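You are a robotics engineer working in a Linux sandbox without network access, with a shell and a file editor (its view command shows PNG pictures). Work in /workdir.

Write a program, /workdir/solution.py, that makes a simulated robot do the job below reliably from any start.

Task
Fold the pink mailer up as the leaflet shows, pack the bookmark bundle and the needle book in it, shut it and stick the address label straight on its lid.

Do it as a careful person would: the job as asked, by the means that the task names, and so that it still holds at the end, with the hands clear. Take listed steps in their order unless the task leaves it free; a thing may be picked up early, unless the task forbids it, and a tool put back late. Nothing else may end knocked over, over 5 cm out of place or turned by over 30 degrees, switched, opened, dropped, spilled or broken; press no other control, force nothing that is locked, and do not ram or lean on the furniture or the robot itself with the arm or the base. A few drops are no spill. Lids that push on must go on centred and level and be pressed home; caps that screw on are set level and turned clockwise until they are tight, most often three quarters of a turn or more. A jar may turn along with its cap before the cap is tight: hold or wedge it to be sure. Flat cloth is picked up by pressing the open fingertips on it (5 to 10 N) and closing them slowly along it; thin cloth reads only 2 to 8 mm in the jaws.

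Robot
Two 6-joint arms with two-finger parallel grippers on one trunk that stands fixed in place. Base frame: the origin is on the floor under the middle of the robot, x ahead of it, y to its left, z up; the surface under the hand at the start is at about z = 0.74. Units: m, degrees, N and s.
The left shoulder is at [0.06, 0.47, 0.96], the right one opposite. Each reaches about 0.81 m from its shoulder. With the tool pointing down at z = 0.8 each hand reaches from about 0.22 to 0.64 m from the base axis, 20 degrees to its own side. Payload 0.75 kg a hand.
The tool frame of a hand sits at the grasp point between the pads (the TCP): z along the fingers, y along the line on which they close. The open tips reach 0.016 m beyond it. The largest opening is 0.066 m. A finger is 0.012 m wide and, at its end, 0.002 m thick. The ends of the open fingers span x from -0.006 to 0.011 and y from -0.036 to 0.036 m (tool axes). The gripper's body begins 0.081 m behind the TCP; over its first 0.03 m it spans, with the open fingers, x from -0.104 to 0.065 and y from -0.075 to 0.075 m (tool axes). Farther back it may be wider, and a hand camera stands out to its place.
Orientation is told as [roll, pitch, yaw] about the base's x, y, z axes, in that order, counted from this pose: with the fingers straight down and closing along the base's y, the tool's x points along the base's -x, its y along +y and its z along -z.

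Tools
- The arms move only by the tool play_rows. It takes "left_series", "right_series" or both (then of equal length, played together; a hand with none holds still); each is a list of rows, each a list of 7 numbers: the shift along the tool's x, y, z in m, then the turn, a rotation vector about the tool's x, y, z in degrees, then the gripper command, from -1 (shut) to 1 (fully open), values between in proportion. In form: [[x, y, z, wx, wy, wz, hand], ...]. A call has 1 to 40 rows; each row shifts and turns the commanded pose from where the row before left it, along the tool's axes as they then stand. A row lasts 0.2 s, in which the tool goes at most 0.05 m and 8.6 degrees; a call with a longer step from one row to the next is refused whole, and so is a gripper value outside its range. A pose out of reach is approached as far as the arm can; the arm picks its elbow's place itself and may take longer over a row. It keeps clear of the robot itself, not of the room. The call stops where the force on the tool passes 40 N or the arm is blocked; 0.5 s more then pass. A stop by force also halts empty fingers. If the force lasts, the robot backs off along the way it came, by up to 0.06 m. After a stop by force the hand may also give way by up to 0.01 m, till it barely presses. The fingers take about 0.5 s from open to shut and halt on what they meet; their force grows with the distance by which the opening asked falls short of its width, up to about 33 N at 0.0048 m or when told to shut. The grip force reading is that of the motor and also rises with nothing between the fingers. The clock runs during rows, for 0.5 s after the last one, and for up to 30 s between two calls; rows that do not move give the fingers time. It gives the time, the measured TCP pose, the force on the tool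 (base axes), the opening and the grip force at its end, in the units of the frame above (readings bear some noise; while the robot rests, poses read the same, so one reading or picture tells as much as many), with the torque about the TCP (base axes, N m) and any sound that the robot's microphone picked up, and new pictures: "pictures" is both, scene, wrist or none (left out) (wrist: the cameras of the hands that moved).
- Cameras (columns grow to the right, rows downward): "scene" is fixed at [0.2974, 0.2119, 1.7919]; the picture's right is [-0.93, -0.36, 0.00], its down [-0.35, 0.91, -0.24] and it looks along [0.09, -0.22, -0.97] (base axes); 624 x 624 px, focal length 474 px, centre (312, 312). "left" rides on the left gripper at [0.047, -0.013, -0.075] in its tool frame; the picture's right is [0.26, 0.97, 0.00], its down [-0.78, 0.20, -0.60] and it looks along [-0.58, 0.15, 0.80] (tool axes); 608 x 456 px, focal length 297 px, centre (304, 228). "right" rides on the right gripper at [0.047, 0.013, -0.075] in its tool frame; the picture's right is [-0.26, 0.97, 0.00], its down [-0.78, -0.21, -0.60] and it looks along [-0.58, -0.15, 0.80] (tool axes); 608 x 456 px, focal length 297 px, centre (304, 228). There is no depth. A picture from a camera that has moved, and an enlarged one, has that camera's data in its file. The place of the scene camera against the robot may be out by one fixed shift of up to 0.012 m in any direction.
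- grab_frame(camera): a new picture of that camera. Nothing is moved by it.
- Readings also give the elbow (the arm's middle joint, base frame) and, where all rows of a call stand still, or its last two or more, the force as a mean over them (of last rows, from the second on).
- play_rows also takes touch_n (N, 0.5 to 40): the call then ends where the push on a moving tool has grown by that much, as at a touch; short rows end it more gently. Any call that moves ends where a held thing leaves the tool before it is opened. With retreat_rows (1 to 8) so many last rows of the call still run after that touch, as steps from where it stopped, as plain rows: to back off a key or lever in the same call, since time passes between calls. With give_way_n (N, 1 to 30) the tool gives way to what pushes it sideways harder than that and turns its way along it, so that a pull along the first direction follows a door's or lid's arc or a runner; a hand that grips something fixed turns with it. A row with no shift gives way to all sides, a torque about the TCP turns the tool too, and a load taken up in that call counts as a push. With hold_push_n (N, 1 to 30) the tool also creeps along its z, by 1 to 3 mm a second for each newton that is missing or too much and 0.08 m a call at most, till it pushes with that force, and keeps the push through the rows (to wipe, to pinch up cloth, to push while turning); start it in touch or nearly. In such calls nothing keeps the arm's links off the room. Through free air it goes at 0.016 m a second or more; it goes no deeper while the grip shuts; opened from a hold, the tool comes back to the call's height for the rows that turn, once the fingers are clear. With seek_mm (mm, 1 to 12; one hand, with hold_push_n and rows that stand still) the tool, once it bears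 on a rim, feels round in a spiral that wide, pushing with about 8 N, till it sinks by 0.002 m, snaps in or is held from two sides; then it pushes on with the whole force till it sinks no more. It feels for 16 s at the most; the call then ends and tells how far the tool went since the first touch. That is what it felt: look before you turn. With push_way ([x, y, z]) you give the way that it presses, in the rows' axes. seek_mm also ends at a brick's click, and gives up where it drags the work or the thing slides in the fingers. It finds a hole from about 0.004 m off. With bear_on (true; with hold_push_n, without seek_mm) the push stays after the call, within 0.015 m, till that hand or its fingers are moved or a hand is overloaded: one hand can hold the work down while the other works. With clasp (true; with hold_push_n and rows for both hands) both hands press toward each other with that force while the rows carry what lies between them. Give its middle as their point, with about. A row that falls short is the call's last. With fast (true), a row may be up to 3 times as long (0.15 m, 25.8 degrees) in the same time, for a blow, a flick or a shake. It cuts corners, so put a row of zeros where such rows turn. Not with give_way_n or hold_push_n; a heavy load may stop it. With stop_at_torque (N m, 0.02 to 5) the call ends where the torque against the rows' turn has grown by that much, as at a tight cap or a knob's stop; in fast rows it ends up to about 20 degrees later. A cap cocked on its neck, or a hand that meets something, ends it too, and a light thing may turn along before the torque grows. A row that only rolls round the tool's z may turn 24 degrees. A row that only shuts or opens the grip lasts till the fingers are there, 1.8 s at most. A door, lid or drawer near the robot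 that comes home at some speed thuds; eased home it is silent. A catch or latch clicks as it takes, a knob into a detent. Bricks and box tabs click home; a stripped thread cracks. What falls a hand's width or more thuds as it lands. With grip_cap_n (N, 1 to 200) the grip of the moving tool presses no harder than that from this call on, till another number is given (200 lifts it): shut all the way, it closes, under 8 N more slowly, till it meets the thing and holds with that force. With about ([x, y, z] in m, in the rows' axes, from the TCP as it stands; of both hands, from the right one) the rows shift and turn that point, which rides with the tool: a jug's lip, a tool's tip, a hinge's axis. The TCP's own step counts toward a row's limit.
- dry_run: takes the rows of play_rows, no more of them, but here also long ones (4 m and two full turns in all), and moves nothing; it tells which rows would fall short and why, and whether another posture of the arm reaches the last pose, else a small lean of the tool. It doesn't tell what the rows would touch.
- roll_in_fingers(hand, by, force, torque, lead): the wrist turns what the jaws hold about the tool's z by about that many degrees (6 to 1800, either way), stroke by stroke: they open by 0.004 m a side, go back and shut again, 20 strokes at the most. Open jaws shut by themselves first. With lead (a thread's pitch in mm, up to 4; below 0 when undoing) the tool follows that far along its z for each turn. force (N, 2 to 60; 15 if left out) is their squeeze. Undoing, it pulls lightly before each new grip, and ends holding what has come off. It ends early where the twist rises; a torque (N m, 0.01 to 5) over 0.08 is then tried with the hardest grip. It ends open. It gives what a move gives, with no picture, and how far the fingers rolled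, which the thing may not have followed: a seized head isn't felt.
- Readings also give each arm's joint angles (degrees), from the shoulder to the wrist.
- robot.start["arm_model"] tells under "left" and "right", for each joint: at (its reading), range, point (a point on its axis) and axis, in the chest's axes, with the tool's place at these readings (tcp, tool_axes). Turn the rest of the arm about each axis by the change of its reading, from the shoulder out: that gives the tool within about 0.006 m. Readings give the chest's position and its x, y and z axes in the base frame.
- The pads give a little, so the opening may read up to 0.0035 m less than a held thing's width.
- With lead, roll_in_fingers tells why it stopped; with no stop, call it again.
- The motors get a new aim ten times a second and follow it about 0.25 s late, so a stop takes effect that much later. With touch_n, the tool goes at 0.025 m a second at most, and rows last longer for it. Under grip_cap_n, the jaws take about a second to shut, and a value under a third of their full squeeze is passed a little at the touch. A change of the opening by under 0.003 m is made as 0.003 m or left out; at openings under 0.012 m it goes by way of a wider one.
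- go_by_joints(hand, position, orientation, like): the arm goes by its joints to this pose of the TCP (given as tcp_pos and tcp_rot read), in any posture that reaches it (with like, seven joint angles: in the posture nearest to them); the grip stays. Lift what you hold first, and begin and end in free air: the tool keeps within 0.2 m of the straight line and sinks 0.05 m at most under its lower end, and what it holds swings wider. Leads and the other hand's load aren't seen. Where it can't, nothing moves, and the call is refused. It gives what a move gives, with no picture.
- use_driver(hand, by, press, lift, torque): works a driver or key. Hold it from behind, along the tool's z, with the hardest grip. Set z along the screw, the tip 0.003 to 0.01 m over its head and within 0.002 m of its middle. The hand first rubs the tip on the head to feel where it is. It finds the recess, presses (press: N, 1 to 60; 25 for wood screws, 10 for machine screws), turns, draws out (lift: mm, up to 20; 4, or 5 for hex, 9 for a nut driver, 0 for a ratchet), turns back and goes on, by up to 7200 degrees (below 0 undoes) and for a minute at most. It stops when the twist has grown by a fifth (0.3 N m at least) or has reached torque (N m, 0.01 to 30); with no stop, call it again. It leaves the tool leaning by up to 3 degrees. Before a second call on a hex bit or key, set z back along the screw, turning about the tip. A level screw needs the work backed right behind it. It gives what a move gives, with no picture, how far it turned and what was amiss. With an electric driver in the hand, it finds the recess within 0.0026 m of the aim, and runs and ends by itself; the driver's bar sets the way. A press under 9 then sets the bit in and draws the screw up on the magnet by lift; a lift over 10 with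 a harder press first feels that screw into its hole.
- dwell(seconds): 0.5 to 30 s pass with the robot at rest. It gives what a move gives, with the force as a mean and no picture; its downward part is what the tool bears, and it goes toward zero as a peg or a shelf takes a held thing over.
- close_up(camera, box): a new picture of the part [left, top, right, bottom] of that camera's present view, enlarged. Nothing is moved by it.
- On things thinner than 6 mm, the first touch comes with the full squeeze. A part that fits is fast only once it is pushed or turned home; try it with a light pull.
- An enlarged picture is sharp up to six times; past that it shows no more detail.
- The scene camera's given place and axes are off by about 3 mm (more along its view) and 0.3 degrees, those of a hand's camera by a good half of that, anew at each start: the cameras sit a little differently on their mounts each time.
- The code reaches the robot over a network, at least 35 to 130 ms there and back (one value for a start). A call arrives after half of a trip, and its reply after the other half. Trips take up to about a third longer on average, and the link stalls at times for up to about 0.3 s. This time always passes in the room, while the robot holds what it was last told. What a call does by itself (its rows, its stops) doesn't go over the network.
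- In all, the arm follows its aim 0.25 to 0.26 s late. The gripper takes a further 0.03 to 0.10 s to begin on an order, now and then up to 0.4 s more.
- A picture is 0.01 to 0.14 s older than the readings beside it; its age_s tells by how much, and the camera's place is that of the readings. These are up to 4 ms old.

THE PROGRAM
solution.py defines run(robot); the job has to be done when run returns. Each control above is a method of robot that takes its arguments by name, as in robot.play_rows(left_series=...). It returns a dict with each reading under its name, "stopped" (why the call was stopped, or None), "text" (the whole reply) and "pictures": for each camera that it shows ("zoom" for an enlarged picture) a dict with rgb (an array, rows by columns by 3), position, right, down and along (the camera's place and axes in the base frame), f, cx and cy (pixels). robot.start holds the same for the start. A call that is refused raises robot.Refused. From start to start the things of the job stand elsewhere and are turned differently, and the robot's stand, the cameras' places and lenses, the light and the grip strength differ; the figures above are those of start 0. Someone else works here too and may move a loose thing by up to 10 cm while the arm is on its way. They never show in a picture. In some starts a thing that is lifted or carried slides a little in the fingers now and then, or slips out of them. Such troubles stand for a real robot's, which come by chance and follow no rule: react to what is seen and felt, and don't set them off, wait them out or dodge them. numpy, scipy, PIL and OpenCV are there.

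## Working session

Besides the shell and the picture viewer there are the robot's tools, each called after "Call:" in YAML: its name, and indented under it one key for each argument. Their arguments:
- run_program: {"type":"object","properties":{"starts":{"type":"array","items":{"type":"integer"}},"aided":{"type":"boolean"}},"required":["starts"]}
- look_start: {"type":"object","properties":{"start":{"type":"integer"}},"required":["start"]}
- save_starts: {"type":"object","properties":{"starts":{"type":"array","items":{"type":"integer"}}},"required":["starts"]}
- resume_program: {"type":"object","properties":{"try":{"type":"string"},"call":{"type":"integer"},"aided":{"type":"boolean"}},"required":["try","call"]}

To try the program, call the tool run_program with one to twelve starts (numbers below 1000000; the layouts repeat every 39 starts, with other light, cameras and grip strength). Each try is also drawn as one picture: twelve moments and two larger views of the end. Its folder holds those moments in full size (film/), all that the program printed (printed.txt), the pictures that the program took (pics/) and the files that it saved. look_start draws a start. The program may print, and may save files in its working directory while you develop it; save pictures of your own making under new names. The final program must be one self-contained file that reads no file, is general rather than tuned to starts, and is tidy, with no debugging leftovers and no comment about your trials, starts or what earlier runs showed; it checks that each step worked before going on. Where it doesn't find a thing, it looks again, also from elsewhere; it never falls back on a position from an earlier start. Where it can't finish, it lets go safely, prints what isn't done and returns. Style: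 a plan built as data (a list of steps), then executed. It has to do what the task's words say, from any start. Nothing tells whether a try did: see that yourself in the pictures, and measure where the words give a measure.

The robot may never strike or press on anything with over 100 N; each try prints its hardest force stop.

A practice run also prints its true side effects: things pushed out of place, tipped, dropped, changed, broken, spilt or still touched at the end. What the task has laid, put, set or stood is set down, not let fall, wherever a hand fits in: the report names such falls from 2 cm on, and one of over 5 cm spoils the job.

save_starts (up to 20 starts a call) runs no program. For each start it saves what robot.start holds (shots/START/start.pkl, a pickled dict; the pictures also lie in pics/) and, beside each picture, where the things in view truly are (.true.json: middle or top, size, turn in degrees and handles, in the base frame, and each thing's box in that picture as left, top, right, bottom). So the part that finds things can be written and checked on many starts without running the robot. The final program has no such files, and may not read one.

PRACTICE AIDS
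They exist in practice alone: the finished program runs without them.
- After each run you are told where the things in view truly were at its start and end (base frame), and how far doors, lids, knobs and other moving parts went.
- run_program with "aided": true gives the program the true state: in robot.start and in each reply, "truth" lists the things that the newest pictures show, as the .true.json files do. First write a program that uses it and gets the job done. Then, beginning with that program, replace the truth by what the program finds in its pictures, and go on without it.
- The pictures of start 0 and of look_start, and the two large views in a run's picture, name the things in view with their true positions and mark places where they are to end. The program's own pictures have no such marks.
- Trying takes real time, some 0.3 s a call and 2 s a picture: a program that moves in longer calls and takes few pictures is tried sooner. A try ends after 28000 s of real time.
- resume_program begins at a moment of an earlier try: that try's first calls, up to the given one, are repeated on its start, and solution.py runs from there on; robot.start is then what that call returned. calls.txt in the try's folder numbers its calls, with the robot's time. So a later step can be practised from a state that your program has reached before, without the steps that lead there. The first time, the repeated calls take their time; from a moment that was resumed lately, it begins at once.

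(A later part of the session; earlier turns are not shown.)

View /workdir/runs/004_start24/pics/000_scene.png

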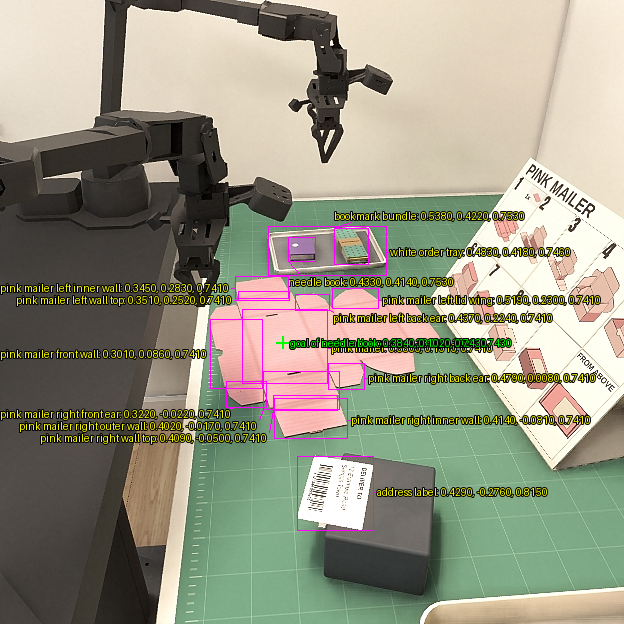

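```bash
cd /workdir; cat > solution.py <<'E'
import numpy as np, time
from PIL import Image
def run(robot):
    def P(r,h='right'): print(r['time_s'],r[h+'_tcp_pos'],r[h+'_tcp_rot'],r[h+'_contact_force'],r[h+'_opening'],r[h+'_joint angles'],r['stopped'],round(time.time()-t0,1))
    t0=time.time()
    P(robot.start)
    r=robot.play_rows(right_series=[[0,0,0,0,0,0,1]]); print(r['text']); print(r.keys()); P(r)
    for i in range(3): P(robot.play_rows(right_series=[[0,0,0,0,0,0,1]]))
    print('small z')
    for i in range(8): P(robot.play_rows(right_series=[[0,0,0.002,0,0,0,1]]))
    print('back')
    for i in range(8): P(robot.play_rows(right_series=[[0,0,-0.002,0,0,0,1]]))
    print('small y')
    for i in range(8): P(robot.play_rows(right_series=[[0,-0.002,0,0,0,0,1]]))
    print('back')
    for i in range(8): P(robot.play_rows(right_series=[[0,0.002,0,0,0,0,1]]))
    print('small x')
    for i in range(8): P(robot.play_rows(right_series=[[-0.002,0,0,0,0,0,1]]))
    print('back')
    for i in range(8): P(robot.play_rows(right_series=[[0.002,0,0,0,0,0,1]]))
    print('big')
    for i in range(3): P(robot.play_rows(right_series=[[0,0,0.01,0,0,0,1]]*5))
    P(robot.dwell(seconds=2))
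    for i in range(3): P(robot.play_rows(right_series=[[0,0,-0.01,0,0,0,1]]*5))
    P(robot.dwell(seconds=20))
    r=robot.dry_run(right_series=[[0,0,0.3,0,0,0,1],[-0.5,0,0,0,0,0,1]]); print(r)
    r=robot.play_rows(right_series=[[0,0,0.0,0,0,0,-1]]*3,pictures='both'); P(r); print(r['text']); print([t['name'] for t in r['truth']])
    r=robot.grab_frame(camera='left'); print(r.keys(), r['text'],time.time()-t0); print([t['name'] for t in r['truth']])
    r=robot.close_up(camera='right',box=[204,100,404,250]); print(r.keys(), r['text'],time.time()-t0, {k:v for k,v in r['pictures']['zoom'].items() if k!='rgb'},r['pictures']['zoom']['rgb'].shape)
E
```

```text
(no output)
```

Call:
run_program:
  starts: [24]
  aided: true

```text
start 24: the program ran to its end; ended at 74 s after 64 calls; force stops 0; side effects: none; picture: runs/005_start24/film.png
truly, at the start (base frame, m): pink mailer middle [0.38, 0.101, 0.741], turned -79.0 degrees; bookmark bundle middle [0.538, 0.422, 0.753], turned -84.0 degrees; pink mailer inside top [0.384, 0.102, 0.743], turned -79.0 degrees; needle book middle [0.433, 0.414, 0.753], turned -90.0 degrees; address label middle [0.429, -0.276, 0.815], turned -107.0 degrees; pink mailer right front ear middle [0.322, -0.022, 0.741], turned to -0.0 degrees (shut 90.0, open 0.0); pink mailer right outer wall middle [0.402, -0.017, 0.741], turned to -0.0 degrees (shut 90.0, open 0.0); pink mailer front wall middle [0.301, 0.086, 0.741], turned to 0.0 degrees (shut 90.0, open 0.0); pink mailer right wall top middle [0.409, -0.05, 0.741], turned to -0.0 degrees (shut 90.0, open 0.0); pink mailer right inner wall middle [0.414, -0.081, 0.741], turned to -0.0 degrees (shut 90.0, open 0.0); white order tray middle [0.483, 0.418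, 0.746], turned -86.0 degrees; pink mailer left lid wing middle [0.519, 0.23, 0.741], turned to 0.0 degrees (shut 90.0, open 0.0); pink mailer left back ear middle [0.437, 0.224, 0.741], turned to 0.0 degrees (shut 90.0, open 0.0); pink mailer left inner wall middle [0.345, 0.283, 0.741], turned to -0.0 degrees (shut 90.0, open 0.0); pink mailer right back ear middle [0.479, 0.008, 0.741], turned to 0.0 degrees (shut 90.0, open 0.0); pink mailer left wall top middle [0.351, 0.252, 0.741], turned to -0.0 degrees (shut 90.0, open 0.0)
truly, at the end (base frame, m): pink mailer middle [0.38, 0.101, 0.741], turned -79.0 degrees; bookmark bundle middle [0.538, 0.422, 0.753], turned -84.0 degrees; pink mailer inside top [0.384, 0.102, 0.743], turned -79.0 degrees; needle book middle [0.433, 0.414, 0.753], turned -90.0 degrees; address label middle [0.429, -0.276, 0.815], turned -107.0 degrees; pink mailer right front ear middle [0.322, -0.022, 0.741], turned to -0.0 degrees (shut 90.0, open 0.0); pink mailer right outer wall middle [0.402, -0.017, 0.741], turned to -0.0 degrees (shut 90.0, open 0.0); pink mailer front wall middle [0.301, 0.086, 0.741], turned to 0.0 degrees (shut 90.0, open 0.0); pink mailer right wall top middle [0.409, -0.05, 0.741], turned to -0.0 degrees (shut 90.0, open 0.0); pink mailer right inner wall middle [0.414, -0.081, 0.741], turned to -0.0 degrees (shut 90.0, open 0.0); white order tray middle [0.483, 0.418, 0.746], turned -86.0 degrees; pink mailer left lid wing middle [0.519, 0.23, 0.741], turned to 0.0 degrees (shut 90.0, open 0.0); pink mailer left back ear middle [0.437, 0.224, 0.741], turned to 0.0 degrees (shut 90.0, open 0.0); pink mailer right back ear middle [0.479, 0.008, 0.741], turned to 0.0 degrees (shut 90.0, open 0.0); pink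 mailer left inner wall middle [0.345, 0.283, 0.741], turned to -0.0 degrees (shut 90.0, open 0.0); pink mailer left wall top middle [0.351, 0.252, 0.741], turned to -0.0 degrees (shut 90.0, open 0.0)
truly, parts that move: pink mailer right front ear turns from 90 (shut) to 0 (open) degrees: -0 at the start, -0 to -0 on the way, -0 at the end; pink mailer right outer wall turns from 90 (shut) to 0 (open) degrees: -0 at the start, -0 to -0 on the way, -0 at the end; pink mailer front wall turns from 90 (shut) to 0 (open) degrees: 0 at the start, 0 to 0 on the way, 0 at the end; pink mailer right wall top turns from 90 (shut) to 0 (open) degrees: -0 at the start, -0 to -0 on the way, -0 at the end; pink mailer right inner wall turns from 90 (shut) to 0 (open) degrees: -0 at the start, -0 to -0 on the way, -0 at the end; pink mailer left lid wing turns from 90 (shut) to 0 (open) degrees: 0 at the start, 0 to 0 on the way, 0 at the end; pink mailer left back ear turns from 90 (shut) to 0 (open) degrees: 0 at the start, 0 to 0 on the way, 0 at the end; pink mailer left inner wall turns from 90 (shut) to 0 (open) degrees: -0 at the start, -0 to -0 on the way, -0 at the end
: [90.0, 0.0]}, {'name': 'pink mailer left wall top', 'centre': [0.351, 0.252, 0.741], 'moves': 'turns', 'axis': [0.98, 0.19, 0.0], 'pivot': [0.352, 0.248, 0.741], 'now': -0.0, 'shut_open': [90.0, 0.0]}], 'pictures': {}}
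73.8 [0.2833, -0.0456, 0.9435] [-1.3, 0.8, 0.3] [7.1, 13.9, 0.6] 0.0 [62.2, 27.2, 0.0, 73.6, 0.2, 80.7, 61.8] None 30.6
time_s: 73.8
left_tcp_pos: [0.4725, 0.3498, 0.993]
left_tcp_rot: [0.4, 0.9, -0.1]
left_contact_force: [0.0, -0.1, -0.1]
left_mean force: [-0.42, -0.03, 0.04]
left_ft_torque: [-0.02, 0.01, -0.02]
left_opening: 0.0661
left_gripper_force: 0.1
left_joint angles: [16.3, 15.2, 0.0, 82.7, -0.2, 83.1, 16.2]
left_elbow: [0.1901, 0.4319, 1.234]
right_tcp_pos: [0.2833, -0.0456, 0.9435]
right_tcp_rot: [-1.3, 0.8, 0.3]
right_contact_force: [7.1, 13.9, 0.6]
right_mean force: [5.45, 10.85, -0.23]
right_ft_torque: [-0.24, 0.25, -0.04]
right_opening: 0.0
right_gripper_force: 16.6
right_joint angles: [62.2, 27.2, 0.0, 73.6, 0.2, 80.7, 61.8]
right_elbow: [0.1491, -0.302, 1.1999]
right joints allow a turn about the tool's z of: [110.0, -230.0]
chest position: [-0.0001, 0.0001, 0.9601]
chest axes: [[1.0, 0.0, 0.0], [0.0, 1.0, 0.0], [0.0, 0.0, 1.0]]
['pink mailer', 'bookmark bundle', 'pink mailer inside', 'needle book', 'address label', 'pink mailer right front ear', 'pink mailer right outer wall', 'pink mailer front wall', 'pink mailer right wall top', 'pink mailer right inner wall', 'white order tray', 'pink mailer left lid wing', 'pink mailer left back ear', 'pink mailer right back ear', 'pink mailer left inner wall', 'pink mailer left wall top']
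dict_keys(['stopped', 'text', 'taken', 'truth', 'pictures']) taken 30.951119422912598
['pink mailer', 'bookmark bundle', 'pink mailer inside', 'needle book', 'address label', 'pink mailer right front ear', 'pink mailer right outer wall', 'pink mailer front wall', 'pink mailer right wall top', 'pink mailer right inner wall', 'white order tray', 'pink mailer left lid wing', 'pink mailer left back ear', 'pink mailer right back ear', 'pink mailer left inner wall', 'pink mailer left wall top']
dict_keys(['stopped', 'text', '3.04 times; it has an f, cx and cy of its own', 'truth', 'pictures']) 3.04 times; it has an f, cx and cy of its own 31.299091339111328 {'position': array([ 0.2367, -0.0314,  1.0188]), 'right': array([ 0.2504,  0.9679, -0.0236]), 'down': array([ 0.7845, -0.1885,  0.5908]), 'along': array([ 0.5674, -0.1664, -0.8065]), 'f': 902.4, 'cx': 304.0, 'cy': 389.1, 'age_s': 0.026} (456, 608, 3)
```

```bash
cd /workdir; cut -c1-400 runs/005_start24/printed.txt | head -100
```

```text
0.0 [0.2843, -0.0456, 0.9495] [-0.7, 0.5, 0.3] [-0.1, 0.2, 0.5] 0.0661 [62.1, 26.6, 0.0, 73.4, 0.1, 80.9, 61.7] None 0.0
time_s: 0.8
left_tcp_pos: [0.4716, 0.35, 0.9925]
left_tcp_rot: [0.3, 0.9, -0.1]
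left_contact_force: [-7.2, 2.2, -3.4]
left_mean force: [-5.49, 1.85, -2.61]
left_ft_torque: [-0.17, -0.22, 0.02]
left_opening: 0.0661
left_gripper_force: 0.1
left_joint angles: [16.3, 15.0, 0.0, 83.0, 0.0, 83.0, 16.2]
left_elbow: [0.1901, 0.4319, 1.234]
right_tcp_pos: [0.2843, -0.0457, 0.9495]
right_tcp_rot: [-0.7, 0.5, 0.3]
right_contact_force: [-1.7, -3.4, -2.1]
right_mean force: [-1.13, -2.63, -0.86]
right_ft_torque: [0.27, -0.09, 0.02]
right_opening: 0.0661
right_gripper_force: 0.0
right_joint angles: [62.1, 26.6, 0.0, 73.4, 0.1, 80.9, 61.7]
right_elbow: [0.1479, -0.3041, 1.202]
right joints allow a turn about the tool's z of: [110.0, -230.0]
chest position: [-0.0001, 0.0001, 0.9601]
chest axes: [[1.0, 0.0, 0.0], [0.0, 1.0, 0.0], [0.0, 0.0, 1.0]]
dict_keys(['stopped', 'text', 'time_s', 'left_tcp_pos', 'left_tcp_rot', 'left_contact_force', 'left_mean force', 'left_ft_torque', 'left_opening', 'left_gripper_force', 'left_joint angles', 'left_elbow', 'right_tcp_pos', 'right_tcp_rot', 'right_contact_force', 'right_mean force', 'right_ft_torque', 'right_opening', 'right_gripper_force', 'right_joint angles', 'right_elbow', "right joints allow a t
0.8 [0.2843, -0.0457, 0.9495] [-0.7, 0.5, 0.3] [-1.7, -3.4, -2.1] 0.0661 [62.1, 26.6, 0.0, 73.4, 0.1, 80.9, 61.7] None 0.4
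1.5 [0.2843, -0.0457, 0.9495] [-0.7, 0.5, 0.3] [-2.7, -4.2, -0.8] 0.0661 [62.1, 26.6, 0.0, 73.4, 0.1, 80.9, 61.7] None 0.7
2.3 [0.2843, -0.0457, 0.9495] [-0.7, 0.5, 0.3] [-1.8, -3.4, -1.2] 0.0661 [62.1, 26.6, 0.0, 73.4, 0.1, 80.9, 61.7] None 1.1
3.0 [0.2843, -0.0457, 0.9495] [-0.7, 0.5, 0.3] [-2.3, -3.5, -1.2] 0.0661 [62.1, 26.6, 0.0, 73.4, 0.1, 80.9, 61.7] None 1.4
small z
3.8 [0.2843, -0.0457, 0.9495] [-0.7, 0.5, 0.3] [0.9, 0.6, 2.2] 0.0661 [62.1, 26.6, 0.0, 73.4, 0.1, 80.9, 61.7] None 1.7
4.6 [0.2847, -0.0452, 0.9494] [-0.5, 0.4, 0.3] [2.6, 4.5, 3.8] 0.0661 [62.1, 26.6, 0.0, 73.5, 0.1, 80.6, 61.7] None 2.0
5.3 [0.2849, -0.0451, 0.9483] [-0.5, 0.3, 0.3] [2.3, 3.8, 4.9] 0.0661 [62.1, 26.6, 0.0, 73.6, 0.1, 80.3, 61.7] None 2.3
6.1 [0.2847, -0.0453, 0.946] [-0.5, 0.3, 0.3] [3.2, 4.3, 4.8] 0.0661 [62.1, 26.6, 0.0, 74.1, 0.1, 79.9, 61.7] None 2.7
6.8 [0.2845, -0.0455, 0.9445] [-0.4, 0.3, 0.3] [1.6, 3.4, 4.8] 0.0661 [62.1, 26.6, 0.0, 74.4, 0.1, 79.5, 61.7] None 3.0
7.6 [0.2846, -0.0453, 0.9432] [-0.3, 0.3, 0.3] [0.5, 2.4, 5.1] 0.0661 [62.1, 26.6, 0.0, 74.6, 0.1, 79.2, 61.7] None 3.2
8.3 [0.2846, -0.0453, 0.9421] [-0.3, 0.2, 0.3] [1.4, 1.9, 4.3] 0.0661 [62.1, 26.6, 0.0, 74.8, 0.1, 78.9, 61.7] None 3.5
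9.1 [0.285, -0.0453, 0.939] [-0.3, 0.2, 0.3] [0.6, 1.0, 5.0] 0.0661 [62.1, 26.8, 0.0, 75.2, 0.1, 78.4, 61.7] None 3.8
back
9.9 [0.285, -0.0453, 0.9387] [-0.3, 0.2, 0.3] [0.6, -0.5, 1.6] 0.0661 [62.1, 26.8, 0.0, 75.2, 0.1, 78.3, 61.7] None 4.2
10.6 [0.2845, -0.0464, 0.9387] [-0.6, 0.4, 0.3] [-3.0, -5.3, -0.7] 0.0661 [62.1, 26.8, 0.0, 75.2, 0.1, 78.7, 61.7] None 4.5
11.5 [0.2837, -0.0472, 0.9389] [-0.9, 0.5, 0.3] [-5.1, -9.3, -2.4] 0.0661 [62.1, 26.8, 0.0, 75.1, 0.1, 79.1, 61.7] None 5.0
12.2 [0.2835, -0.0476, 0.9391] [-1.0, 0.6, 0.3] [-3.8, -7.9, -4.1] 0.0661 [62.1, 26.8, 0.0, 75.1, 0.1, 79.3, 61.7] None 5.3
13.0 [0.2837, -0.0475, 0.9413] [-1.1, 0.6, 0.3] [-5.7, -9.4, -4.8] 0.0661 [62.1, 26.8, 0.0, 74.7, 0.1, 79.7, 61.7] None 5.7
13.8 [0.2833, -0.0481, 0.9418] [-1.2, 0.7, 0.3] [-2.8, -6.6, -4.9] 0.0661 [62.1, 26.8, 0.0, 74.6, 0.1, 80.1, 61.7] None 6.1
14.6 [0.2839, -0.0473, 0.9436] [-1.1, 0.7, 0.3] [-4.4, -7.3, -4.7] 0.0661 [62.1, 26.8, 0.0, 74.2, 0.1, 80.3, 61.7] None 6.4
15.3 [0.2833, -0.0478, 0.9442] [-1.4, 0.8, 0.3] [-2.5, -6.7, -5.4] 0.0661 [62.1, 26.8, 0.0, 74.1, 0.1, 80.7, 61.7] None 6.8
small y
16.1 [0.2833, -0.0478, 0.9444] [-1.4, 0.8, 0.3] [2.0, 5.2, -1.6] 0.0661 [62.1, 26.8, 0.0, 74.1, 0.1, 80.7, 61.7] None 7.1
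16.8 [0.2834, -0.0485, 0.944] [-1.5, 0.9, 0.2] [6.9, 14.3, 1.8] 0.0661 [62.0, 26.8, 0.0, 74.2, 0.1, 80.7, 61.7] None 7.7
17.6 [0.2833, -0.0509, 0.9428] [-1.7, 1.0, 0.2] [7.9, 16.5, 1.3] 0.0661 [61.9, 26.6, 0.0, 74.8, 0.1, 80.6, 61.6] None 8.0
18.3 [0.2832, -0.0524, 0.9428] [-1.7, 1.0, 0.3] [8.4, 16.6, 0.8] 0.0661 [61.9, 26.3, 0.0, 75.3, 0.1, 80.4, 61.5] None 8.4
19.1 [0.2831, -0.0539, 0.942] [-1.6, 1.0, 0.3] [8.4, 16.1, 0.7] 0.0661 [61.8, 26.0, 0.0, 75.9, 0.1, 80.0, 61.4] None 8.8
19.9 [0.283, -0.0564, 0.943] [-1.6, 0.9, 0.3] [8.1, 15.4, 0.6] 0.0661 [61.6, 25.5, 0.0, 76.5, 0.1, 79.8, 61.3] None 9.2
20.6 [0.2839, -0.0587, 0.9433] [-1.6, 0.9, 0.3] [7.9, 14.8, 1.1] 0.0661 [61.4, 25.1, 0.0, 77.1, 0.1, 79.7, 61.0] None 9.6
21.4 [0.2833, -0.0601, 0.9439] [-1.6, 0.9, 0.3] [9.0, 15.3, 1.5] 0.0661 [61.4, 24.8, 0.0, 77.5, 0.1, 79.6, 61.0] None 9.9
back
22.1 [0.2832, -0.0604, 0.944] [-1.6, 0.9, 0.3] [2.3, 3.9, -2.3] 0.0661 [61.4, 24.8, 0.0, 77.5, 0.1, 79.6, 61.0] None 10.3
22.9 [0.284, -0.0594, 0.9452] [-1.4, 0.8, 0.3] [-3.0, -5.6, -4.6] 0.0661 [61.4, 24.8, 0.0, 77.2, 0.1, 79.6, 61.0] None 10.6
23.6 [0.2847, -0.0573, 0.9485] [-0.9, 0.6, 0.3] [-5.4, -9.0, -4.0] 0.0661 [61.4, 24.8, 0.0, 76.6, 0.1, 79.8, 61.0] None 10.9
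24.4 [0.2842, -0.0545, 0.9514] [-0.6, 0.4, 0.3] [-6.8, -12.3, -3.6] 0.0661 [61.6, 24.8, 0.0, 76.0, 0.1, 80.0, 61.2] None 11.1
25.2 [0.285, -0.0533, 0.9511] [-0.6, 0.4, 0.3] [-6.5, -13.5, -3.8] 0.0661 [61.6, 25.1, 0.0, 75.5, 0.1, 80.1, 61.2] None 11.4
25.9 [0.2847, -0.0516, 0.9516] [-0.6, 0.4, 0.3] [-6.4, -13.6, -3.2] 0.0661 [61.8, 25.4, 0.0, 75.0, 0.1, 80.4, 61.4] None 11.6
26.7 [0.2846, -0.0498, 0.9515] [-0.6, 0.4, 0.3] [-7.3, -13.2, -3.7] 0.0661 [61.9, 25.7, 0.0, 74.5, 0.1, 80.5, 61.5] None 11.9
27.4 [0.2844, -0.0474, 0.9511] [-0.7, 0.4, 0.3] [-6.8, -12.9, -3.6] 0.0661 [62.0, 26.2, 0.0, 73.8, 0.1, 80.8, 61.7] None 12.4
small x
28.2 [0.2848, -0.0463, 0.9516] [-0.7, 0.4, 0.3] [-7.4, -12.8, -2.7] 0.0661 [62.0, 26.4, 0.0, 73.3, 0.1, 81.1, 61.7] None 12.7
29.0 [0.2864, -0.0464, 0.9512] [-0.7, 0.4, 0.2] [-7.2, -13.0, -4.0] 0.0661 [61.9, 26.6, 0.0, 73.1, 0.1, 81.1, 61.5] None 13.1
29.7 [0.2877, -0.0461, 0.9517] [-0.7, 0.4, 0.3] [-8.2, -14.5, -3.2] 0.0661 [61.7, 26.7, 0.0, 72.8, 0.1, 81.3, 61.4] None 13.4
30.5 [0.2893, -0.0458, 0.9514] [-0.6, 0.4, 0.3] [-7.3, -13.7, -3.8] 0.0661 [61.6, 26.9, 0.0, 72.5, 0.1, 81.3, 61.2] None 13.7
31.2 [0.2918, -0.0455, 0.9513] [-0.6, 0.4, 0.3] [-7.1, -13.4, -2.9] 0.0661 [61.3, 27.2, 0.0, 72.1, 0.1, 81.5, 61.0] None 14.1
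32.0 [0.294, -0.0462, 0.9518] [-0.6, 0.4, 0.3] [-7.5, -14.5, -3.7] 0.0661 [61.0, 27.3, 0.0, 71.8, 0.1, 81.6, 60.7] None 14.4
32.8 [0.2958, -0.0461, 0.951] [-0.7, 0.4, 0.3] [-6.9, -13.0, -4.2] 0.0661 [60.9, 27.6, 0.0, 71.5, 0.1, 81.7, 60.5] None 14.8
33.6 [0.2986, -0.0458, 0.9505] [-0.6, 0.4, 0.3] [-7.3, -13.2, -3.7] 0.0661 [60.6, 27.9, 0.0, 71.1, 0.1, 81.8, 60.3] None 15.2
back
34.4 [0.2989, -0.0455, 0.9508] [-0.6, 0.4, 0.3] [0.1, -0.4, 0.6] 0.0661 [60.6, 28.0, 0.0, 70.9, 0.1, 81.9, 60.3] None 15.5
35.1 [0.2978, -0.0447, 0.9508] [-0.7, 0.4, 0.3] [1.7, 4.5, 1.4] 0.0661 [60.8, 28.0, 0.0, 70.9, 0.1, 81.9, 60.4] None 15.8
35.9 [0.2954, -0.0452, 0.9487] [-1.0, 0.6, 0.3] [5.0, 9.6, 3.1] 0.0661 [61.0, 28.0, 0.0, 71.3, 0.1, 81.9, 60.6] None 16.1
36.6 [0.2934, -0.046, 0.947] [-1.2, 0.7, 0.3] [5.9, 12.4, 2.7] 0.0661 [61.2, 28.0, 0.0, 71.7, 0.1, 81.7, 60.8] None 16.4
37.4 [0.2915, -0.0457, 0.9458] [-1.3, 0.8, 0.3] [7.0, 12.6, 2.4] 0.0661 [61.4, 28.0, 0.0, 72.0, 0.1, 81.6, 61.0] None 16.7
38.2 [0.2895, -0.0454, 0.945] [-1.4, 0.8, 0.3] [7.5, 13.2, 2.1] 0.0661 [61.6, 27.9, 0.0, 72.2, 0.1, 81.6, 61.2] None 17.1
38.9 [0.2879, -0.0452, 0.9441] [-1.5, 0.9, 0.3] [9.2, 14.7, 2.0] 0.0661 [61.8, 27.9, 0.0, 72.4, 0.1, 81.5, 61.4] None 17.4
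39.7 [0.2858, -0.0462, 0.9424] [-1.7, 1.0, 0.2] [8.2, 16.2, 0.8] 0.0661 [61.9, 27.7, 0.0, 73.0, 0.1, 81.3, 61.6] None 17.8
big
41.2 [0.2857, -0.046, 0.9062] [-0.3, 0.2, 0.2] [1.6, 1.8, 3.8] 0.0661 [62.0, 28.4, 0.0, 78.9, 0.1, 73.0, 61.7] None 18.4
42.8 [0.2863, -0.0451, 0.8563] [-0.3, 0.1, 0.2] [1.7, 2.0, 3.8] 0.0661 [62.0, 32.2, 0.0, 82.6, 0.0, 65.5, 61.7] None 19.1
44.4 [0.2863, -0.0442, 0.8055] [-0.3, 0.1, 0.3] [1.8, 1.6, 3.8] 0.0661 [62.0, 37.1, 0.0, 84.7, 0.0, 58.5, 61.7] None 19.8
46.9 [0.2855, -0.0451, 0.8039] [-0.4, 0.2, 0.3] [1.6, 1.9, 3.4] 0.0661 [62.0, 37.2, 0.0, 85.0, 0.0, 58.4, 61.7] None 20.7
48.5 [0.2819, -0.0503, 0.8385] [-2.0, 1.1, 0.2] [1.1, 0.5, -7.6] 0.0661 [62.1, 33.8, 0.0, 83.6, 0.0, 64.9, 61.8] None 21.3
50.0 [0.2822, -0.0492, 0.8893] [-2.0, 1.1, 0.3] [0.1, 0.4, -6.2] 0.0661 [62.2, 30.0, 0.0, 79.7, 0.1, 72.6, 61.8] None 22.2
51.6 [0.2826, -0.0471, 0.9376] [-2.0, 1.1, 0.4] [0.6, 0.8, -7.3] 0.0661 [62.2, 27.7, 0.0, 73.9, 0.1, 80.7, 61.8] None 22.8
72.2 [0.2834, -0.046, 0.9437] [-1.4, 0.8, 0.3] [2.7, 4.0, -2.8] 0.0661 [62.2, 27.3, 0.0, 73.5, 0.1, 80.9, 61.8] None 29.0
{'stopped': None, 'text': 'right hand would fall short: row 2 (row 2: joint 2 at its end (1 is at the shoulder); short by 0.36 m and 0.0 degrees; no clear posture reaches the last pose from here)', 'right hand would fall short': 'row 2 (row 2: joint 2 at its end (1 is at the shoulder); short by 0.36 m and 0.0 degrees; no clear posture reaches the last pose from here)', 'truth': [{'name': 'pink mai
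73.8 [0.2833, -0.0456, 0.9435] [-1.3, 0.8, 0.3] [7.1, 13.9, 0.6] 0.0 [62.2, 27.2, 0.0, 73.6, 0.2, 80.7, 61.8] None 30.6
time_s: 73.8
left_tcp_pos: [0.4725, 0.3498, 0.993]
left_tcp_rot: [0.4, 0.9, -0.1]
left_contact_force: [0.0, -0.1, -0.1]
left_mean force: [-0.42, -0.03, 0.04]
left_ft_torque: [-0.02, 0.01, -0.02]
left_opening: 0.0661
```

```bash
cd /workdir; mkdir -p dev; cat > dev/k0.py <<'E'
import numpy as np, pickle, time
from scipy.spatial.transform import Rotation as Rot
np.set_printoptions(precision=4,suppress=True,linewidth=160)
R0=np.diag([-1.,1,-1])
def pose(p,R=None):
    T=np.eye(4); T[:3,3]=p
    if R is not None: T[:3,:3]=R
    return T
def rpy(r,p,y): return Rot.from_euler('xyz',[r,p,y],degrees=True).as_matrix()@R0
def to_rpy(R): return Rot.from_matrix(R@R0).as_euler('xyz',degrees=True)
def rv(v): return Rot.from_rotvec(v).as_matrix()
def logR(R): return Rot.from_matrix(R).as_rotvec()
def inv(T):
    return pose(-T[:3,:3].T@T[:3,3],T[:3,:3].T)
def ortho(R):
    u,_,v=np.linalg.svd(R); return u@v
class Kin:
    def __init__(s,m,chest):
        ix=[0,1,3,4,5,6]
        s.at=np.radians(np.array(m['at'])[ix]); s.rng=np.radians(np.array(m['range'])[ix])
        s.pt=np.array(m['point'])[ix]+np.array([0,0,0.96]); a=np.array(m['axis'])[ix]; s.ax=a/np.linalg.norm(a,axis=1)[:,None]
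        s.T0=pose(np.array(m['tcp'])+np.array([0,0,0.96]),ortho(np.array(m['tool_axes']).T))
    def fk(s,q,jac=False):
        T=np.eye(4); A=[];P=[]
        for i in range(6):
            A.append(T[:3,:3]@s.ax[i]); P.append(T[:3,:3]@s.pt[i]+T[:3,3])
            R=rv(s.ax[i]*(q[i]-s.at[i])); T=T@pose(s.pt[i]-R@s.pt[i],R)
        T=T@s.T0
        if not jac: return T
        A=np.array(A);P=np.array(P)
        return T,np.vstack([np.cross(A,T[:3,3]-P).T,A.T])
    def ik(s,T,q):
        q=q.copy()
        for _ in range(40):
            F,J=s.fk(q,True); e=np.r_[T[:3,3]-F[:3,3],0.2*logR(T[:3,:3]@F[:3,:3].T)]
            if np.linalg.norm(e)<1e-6: break
            J=J*np.array([1,1,1,.2,.2,.2])[:,None]
            d=np.linalg.solve(J.T@J+1e-5*np.eye(6),J.T@e); d*=min(1,0.4/np.abs(d).max())
            q=np.clip(q+d,s.rng[:,0],s.rng[:,1])
        return q,np.linalg.norm(e)
def meas(r,h): return pose(r[h+'_tcp_pos'],rpy(*r[h+'_tcp_rot']))
def joints(r,h): return np.radians(np.array(r[h+'_joint angles'])[[0,1,3,4,5,6]])
def interp(A,B,t): return pose(A[:3,3]*(1-t)+B[:3,3]*t,A[:3,:3]@rv(t*logR(A[:3,:3].T@B[:3,:3])))
def row(A,B,g):
    D=inv(A)@B; return [*map(float,D[:3,3]),*map(float,np.degrees(logR(D[:3,:3]))),float(g)]
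E
cat > dev/e1.py <<'E'
LOG=[]
def run(robot):
    st=robot.start
    kin={h:Kin(st['arm_model'][h],0) for h in ['left','right']}
    cmd={};grip={'left':1,'right':1}
    def log(tag,r):
        LOG.append(dict(tag=tag,cmd={h:c.copy() for h,c in cmd.items()},r={k:v for k,v in r.items() if k!='text'}))
        for p in LOG[-1]['r'].get('pictures',{}).values(): pass
        return r
    def go(h,T,pics='none',step=0.03):
        A=cmd[h]; n=int(np.ceil(max(np.linalg.norm(T[:3,3]-A[:3,3])/step,np.degrees(np.linalg.norm(logR(A[:3,:3].T@T[:3,:3])))/7,1)))
        P=[interp(A,T,i/n) for i in range(n+1)]
        rows=[row(a,b,grip[h]) for a,b in zip(P,P[1:])]+[[0]*6+[grip[h]]]*2
        r=robot.play_rows(**{h+'_series':rows},pictures=pics); cmd[h]=T
        if r['stopped']: print('STOP',r['stopped'])
        return log(h,r)
    log('start',st)
    for h,s in [('left',1),('right',-1)]:
        r=robot.go_by_joints(hand=h,position=[0.33,0.33*s,1.0],orientation=[0,0,0]); cmd[h]=pose([0.33,0.33*s,1.0],rpy(0,0,0)); log('gbj',r); print(r['text'][:600])
    log('scene',robot.grab_frame(camera='scene'))
    cam=st['pictures']['scene']
    m=[t for t in st['truth'] if t['name']=='pink mailer'][0]; a=np.radians(m['yaw']); M=pose([*m['centre'][:2],0.74],rv([0,0,a]))
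    def px(p):
        d=p-cam['position']; return np.array([d@cam['right'],d@cam['down']])/(d@cam['along'])*cam['f']+[cam['cx'],cam['cy']]
    for X,Y,w in [(0,0.07,170),(-.13,-.03,70),(.13,-.03,70),(0,-.03,70),(-.07,.17,70),(.07,.17,70)]:
        c=px((M@[X,Y,0,1])[:3]); log('zoom',robot.close_up(camera='scene',box=[int(c[0]-w),int(c[1]-w),int(c[0]+w),int(c[1]+w)]))
    rng=np.random.default_rng(0)
    for h,s in [('left',1),('right',-1)]:
        for i in range(16):
            if i==8: grip[h]=-1
            for _ in range(100):
                X,Y=rng.uniform(-.15,.15),rng.uniform(-.08,.12)
                p=(M@[X,Y,rng.uniform(.07,.2),1])[:3]
                T=pose(p,rpy(-s*rng.uniform(-10,45),rng.uniform(-20,35),-s*rng.uniform(-30,80)))
                q,e=kin[h].ik(T,joints(st,h))
                if e<1e-4 and np.degrees(q[2])>35 and abs(np.degrees(q[4]))>15 and (T@[0,0,-.2,1])[0]>0.22: break
            go(h,T,'wrist')
        go(h,pose([0.33,0.33*s,1.0],rpy(0,0,0)))
    pickle.dump(LOG,open('log.pkl','wb'))
E
cat dev/k0.py dev/e1.py > solution.py
```

```text
(no output)
```

Call:
run_program:
  starts: [14]
  aided: true

```text
start 14: the program ran to its end; ended at 90 s after 43 calls; force stops 0; side effects: none; picture: runs/006_start14/film.png
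truly, at the start (base frame, m): pink mailer middle [0.363, -0.047, 0.741], turned -75.0 degrees; bookmark bundle middle [0.365, 0.319, 0.753], turned 113.0 degrees; pink mailer inside top [0.366, -0.046, 0.743], turned -75.0 degrees; needle book middle [0.463, 0.357, 0.753], turned 107.0 degrees; address label middle [0.379, -0.325, 0.815], turned -86.0 degrees; pink mailer left inner wall middle [0.315, 0.132, 0.741], turned to -0.0 degrees (shut 90.0, open 0.0); pink mailer left wall top middle [0.324, 0.101, 0.741], turned to -0.0 degrees (shut 90.0, open 0.0); pink mailer left outer wall middle [0.332, 0.07, 0.741], turned to -0.0 degrees (shut 90.0, open 0.0); pink mailer left back ear middle [0.412, 0.08, 0.741], turned to 0.0 degrees (shut 90.0, open 0.0); pink mailer left front ear middle [0.258, 0.039, 0.741], turned to -0.0 degrees (shut 90.0, open 0.0); pink mailer front wall middle [0.284, -0.067, 0.741], turned to 0.0 degrees (shut 90.0, open 0.0); pink mailer left lid wing middle [0.492, 0.092, 0.741], turned to 0.0 degrees (shut 90.0, open 0.0); pink mailer right front ear middle [0.314, -0.174, 0.741], turned to -0.0 degrees (shut 90.0, open 0.0); pink mailer back wall middle [0.441, -0.026, 0.741], turned to -0.0 degrees (shut 90.0, open 0.0); white order tray middle [0.416, 0.339, 0.746], turned 111.0 degrees; pink mailer right outer wall middle [0.393, -0.163, 0.741], turned to -0.0 degrees (shut 90.0, open 0.0)
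truly, at the end (base frame, m): pink mailer middle [0.363, -0.047, 0.741], turned -75.0 degrees; bookmark bundle middle [0.365, 0.319, 0.753], turned 113.0 degrees; pink mailer inside top [0.366, -0.046, 0.743], turned -75.0 degrees; needle book middle [0.463, 0.357, 0.753], turned 107.0 degrees; address label middle [0.379, -0.325, 0.815], turned -86.0 degrees; label feeder middle [0.427, -0.322, 0.777], turned -86.0 degrees; white order tray middle [0.416, 0.339, 0.746], turned 111.0 degrees; pink mailer right inner wall middle [0.41, -0.226, 0.741], turned to -0.0 degrees (shut 90.0, open 0.0); pink mailer right wall top middle [0.402, -0.195, 0.741], turned to -0.0 degrees (shut 90.0, open 0.0); pink mailer right front ear middle [0.314, -0.174, 0.741], turned to -0.0 degrees (shut 90.0, open 0.0); pink mailer right outer wall middle [0.393, -0.163, 0.741], turned to -0.0 degrees (shut 90.0, open 0.0); pink mailer left inner wall middle [0.315, 0.132, 0.741], turned to -0.0 degrees (shut 90.0, open 0.0); pink mailer left wall top middle [0.324, 0.101, 0.741], turned to -0.0 degrees (shut 90.0, open 0.0); pink mailer right back ear middle [0.467, -0.133, 0.741], turned to 0.0 degrees (shut 90.0, open 0.0); pink mailer left outer wall middle [0.332, 0.07, 0.741], turned to -0.0 degrees (shut 90.0, open 0.0); pink mailer left back ear middle [0.412, 0.08, 0.741], turned to 0.0 degrees (shut 90.0, open 0.0)
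truly, parts that move: pink mailer left inner wall turns from 90 (shut) to 0 (open) degrees: -0 at the start, -0 to -0 on the way, -0 at the end; pink mailer left wall top turns from 90 (shut) to 0 (open) degrees: -0 at the start, -0 to -0 on the way, -0 at the end; pink mailer left outer wall turns from 90 (shut) to 0 (open) degrees: -0 at the start, -0 to -0 on the way, -0 at the end; pink mailer left back ear turns from 90 (shut) to 0 (open) degrees: 0 at the start, 0 to 0 on the way, 0 at the end; pink mailer left front ear turns from 90 (shut) to 0 (open) degrees: -0 at the start, -0 to -0 on the way, -0 at the end; pink mailer front wall turns from 90 (shut) to 0 (open) degrees: 0 at the start, 0 to 0 on the way, 0 at the end; pink mailer left lid wing turns from 90 (shut) to 0 (open) degrees: 0 at the start, 0 to 0 on the way, 0 at the end; pink mailer right front ear turns from 90 (shut) to 0 (open) degrees: -0 at the start, -0 to -0 on the way, -0 at the end
time_s: 1.4
left_tcp_pos: [0.3297, 0.3288, 0.9941]
left_tcp_rot: [0.6, 1.4, 0.2]
left_contact_force: [7.8, -4.7, 1.2]
left_ft_torque: [0.07, 0.3, 0.01]
left_opening: 0.066
left_gripper_force: 0.2
left_joint angles: [27.6, -7.8, 0.0, 111.6, 0.1, 77.7, 27.6]
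left_elbow: [0.076, 0.4619, 1.2651]
right_tcp_pos: [0.276, -0.0848, 1.0737]
right_tcp_rot: [-0.8, 0.4, 0.2]
right_contact_force: [-1.8, -3.6, -2.6]
right_ft_torque: [0.13, -0.15, -0.04]
right_opening: 0.066
right_gripper_force: 0.1
right_joint angles: [60.7, 17.7, 0.0, 63.5, 0.0, 99.7, 60.5]
right_elbow: [0.1319, -0.341, 1.2279]
chest positi
time_s: 3.1
left_tcp_pos: [0.3293, 0.3291, 0.9937]
left_tcp_rot: [0.6, 1.4, 0.1]
left_contact_force: [8.0, -6.2, 1.9]
left_ft_torque: [0.08, 0.27, 0.07]
left_opening: 0.066
left_gripper_force: 0.1
left_joint angles: [27.5, -7.8, 0.0, 111.7, 0.1, 77.7, 27.5]
left_elbow: [0.076, 0.4619, 1.2651]
right_tcp_pos: [0.3299, -0.3293, 0.9939]
right_tcp_rot: [-0.3, 1.2, 0.1]
right_contact_force: [8.7, 4.5, 1.7]
right_ft_torque: [-0.08, 0.27, -0.05]
right_opening: 0.066
right_gripper_force: 0.1
right_joint angles: [27.4, -8.0, 0.0, 111.8, 0.3, 77.4, 27.1]
right_elbow: [0.0751, -0.462, 1.2649]
chest positi
```

```bash
cd /workdir; cat > dev/mont.py <<'E'
import sys,glob
from PIL import Image, ImageDraw
# usage: mont.py out cols scale files...
out,cols,sc=sys.argv[1],int(sys.argv[2]),float(sys.argv[3]); fs=sys.argv[4:]
ims=[Image.open(f).convert('RGB') for f in fs]
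ims=[i.resize((int(i.width*sc),int(i.height*sc)),Image.LANCZOS) for i in ims]
w=max(i.width for i in ims);h=max(i.height for i in ims)
M=Image.new('RGB',(w*cols,h*((len(ims)+cols-1)//cols)))
for k,(i,f) in enumerate(zip(ims,fs)):
    ImageDraw.Draw(i).text((3,3),f.split('/')[-1][:-4],fill=(255,255,0),font_size=14,stroke_width=1,stroke_fill=0); M.paste(i,((k%cols)*w,(k//cols)*h))
M.save(out)
E
ls runs/006_start14/pics | grep png | tr '\n' ' '; cd runs/006_start14/pics; python3 /workdir/dev/mont.py /workdir/tmp/a.png 3 0.8 *zoom.png; python3 /workdir/dev/mont.py /workdir/tmp/b.png 4 0.6 $(ls *left.png | sed -n '2,5p;10,13p') $(ls *right.png | sed -n '2,3p;10,11p')
```

```text
000_left.png 000_right.png 000_scene.png 003_scene.png 004_zoom.png 005_zoom.png 006_zoom.png 007_zoom.png 008_zoom.png 009_zoom.png 010_left.png 011_left.png 013_left.png 014_left.png 016_left.png 017_left.png 019_left.png 020_left.png 021_left.png 023_left.png 024_left.png 026_left.png 027_left.png 029_left.png 030_left.png 031_left.png 034_right.png 036_right.png 037_right.png 038_right.png 040_right.png 041_right.png 043_right.png 044_right.png 046_right.png 047_right.png 048_right.png 050_right.png 051_right.png 052_right.png 054_right.png 055_right.png 
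```

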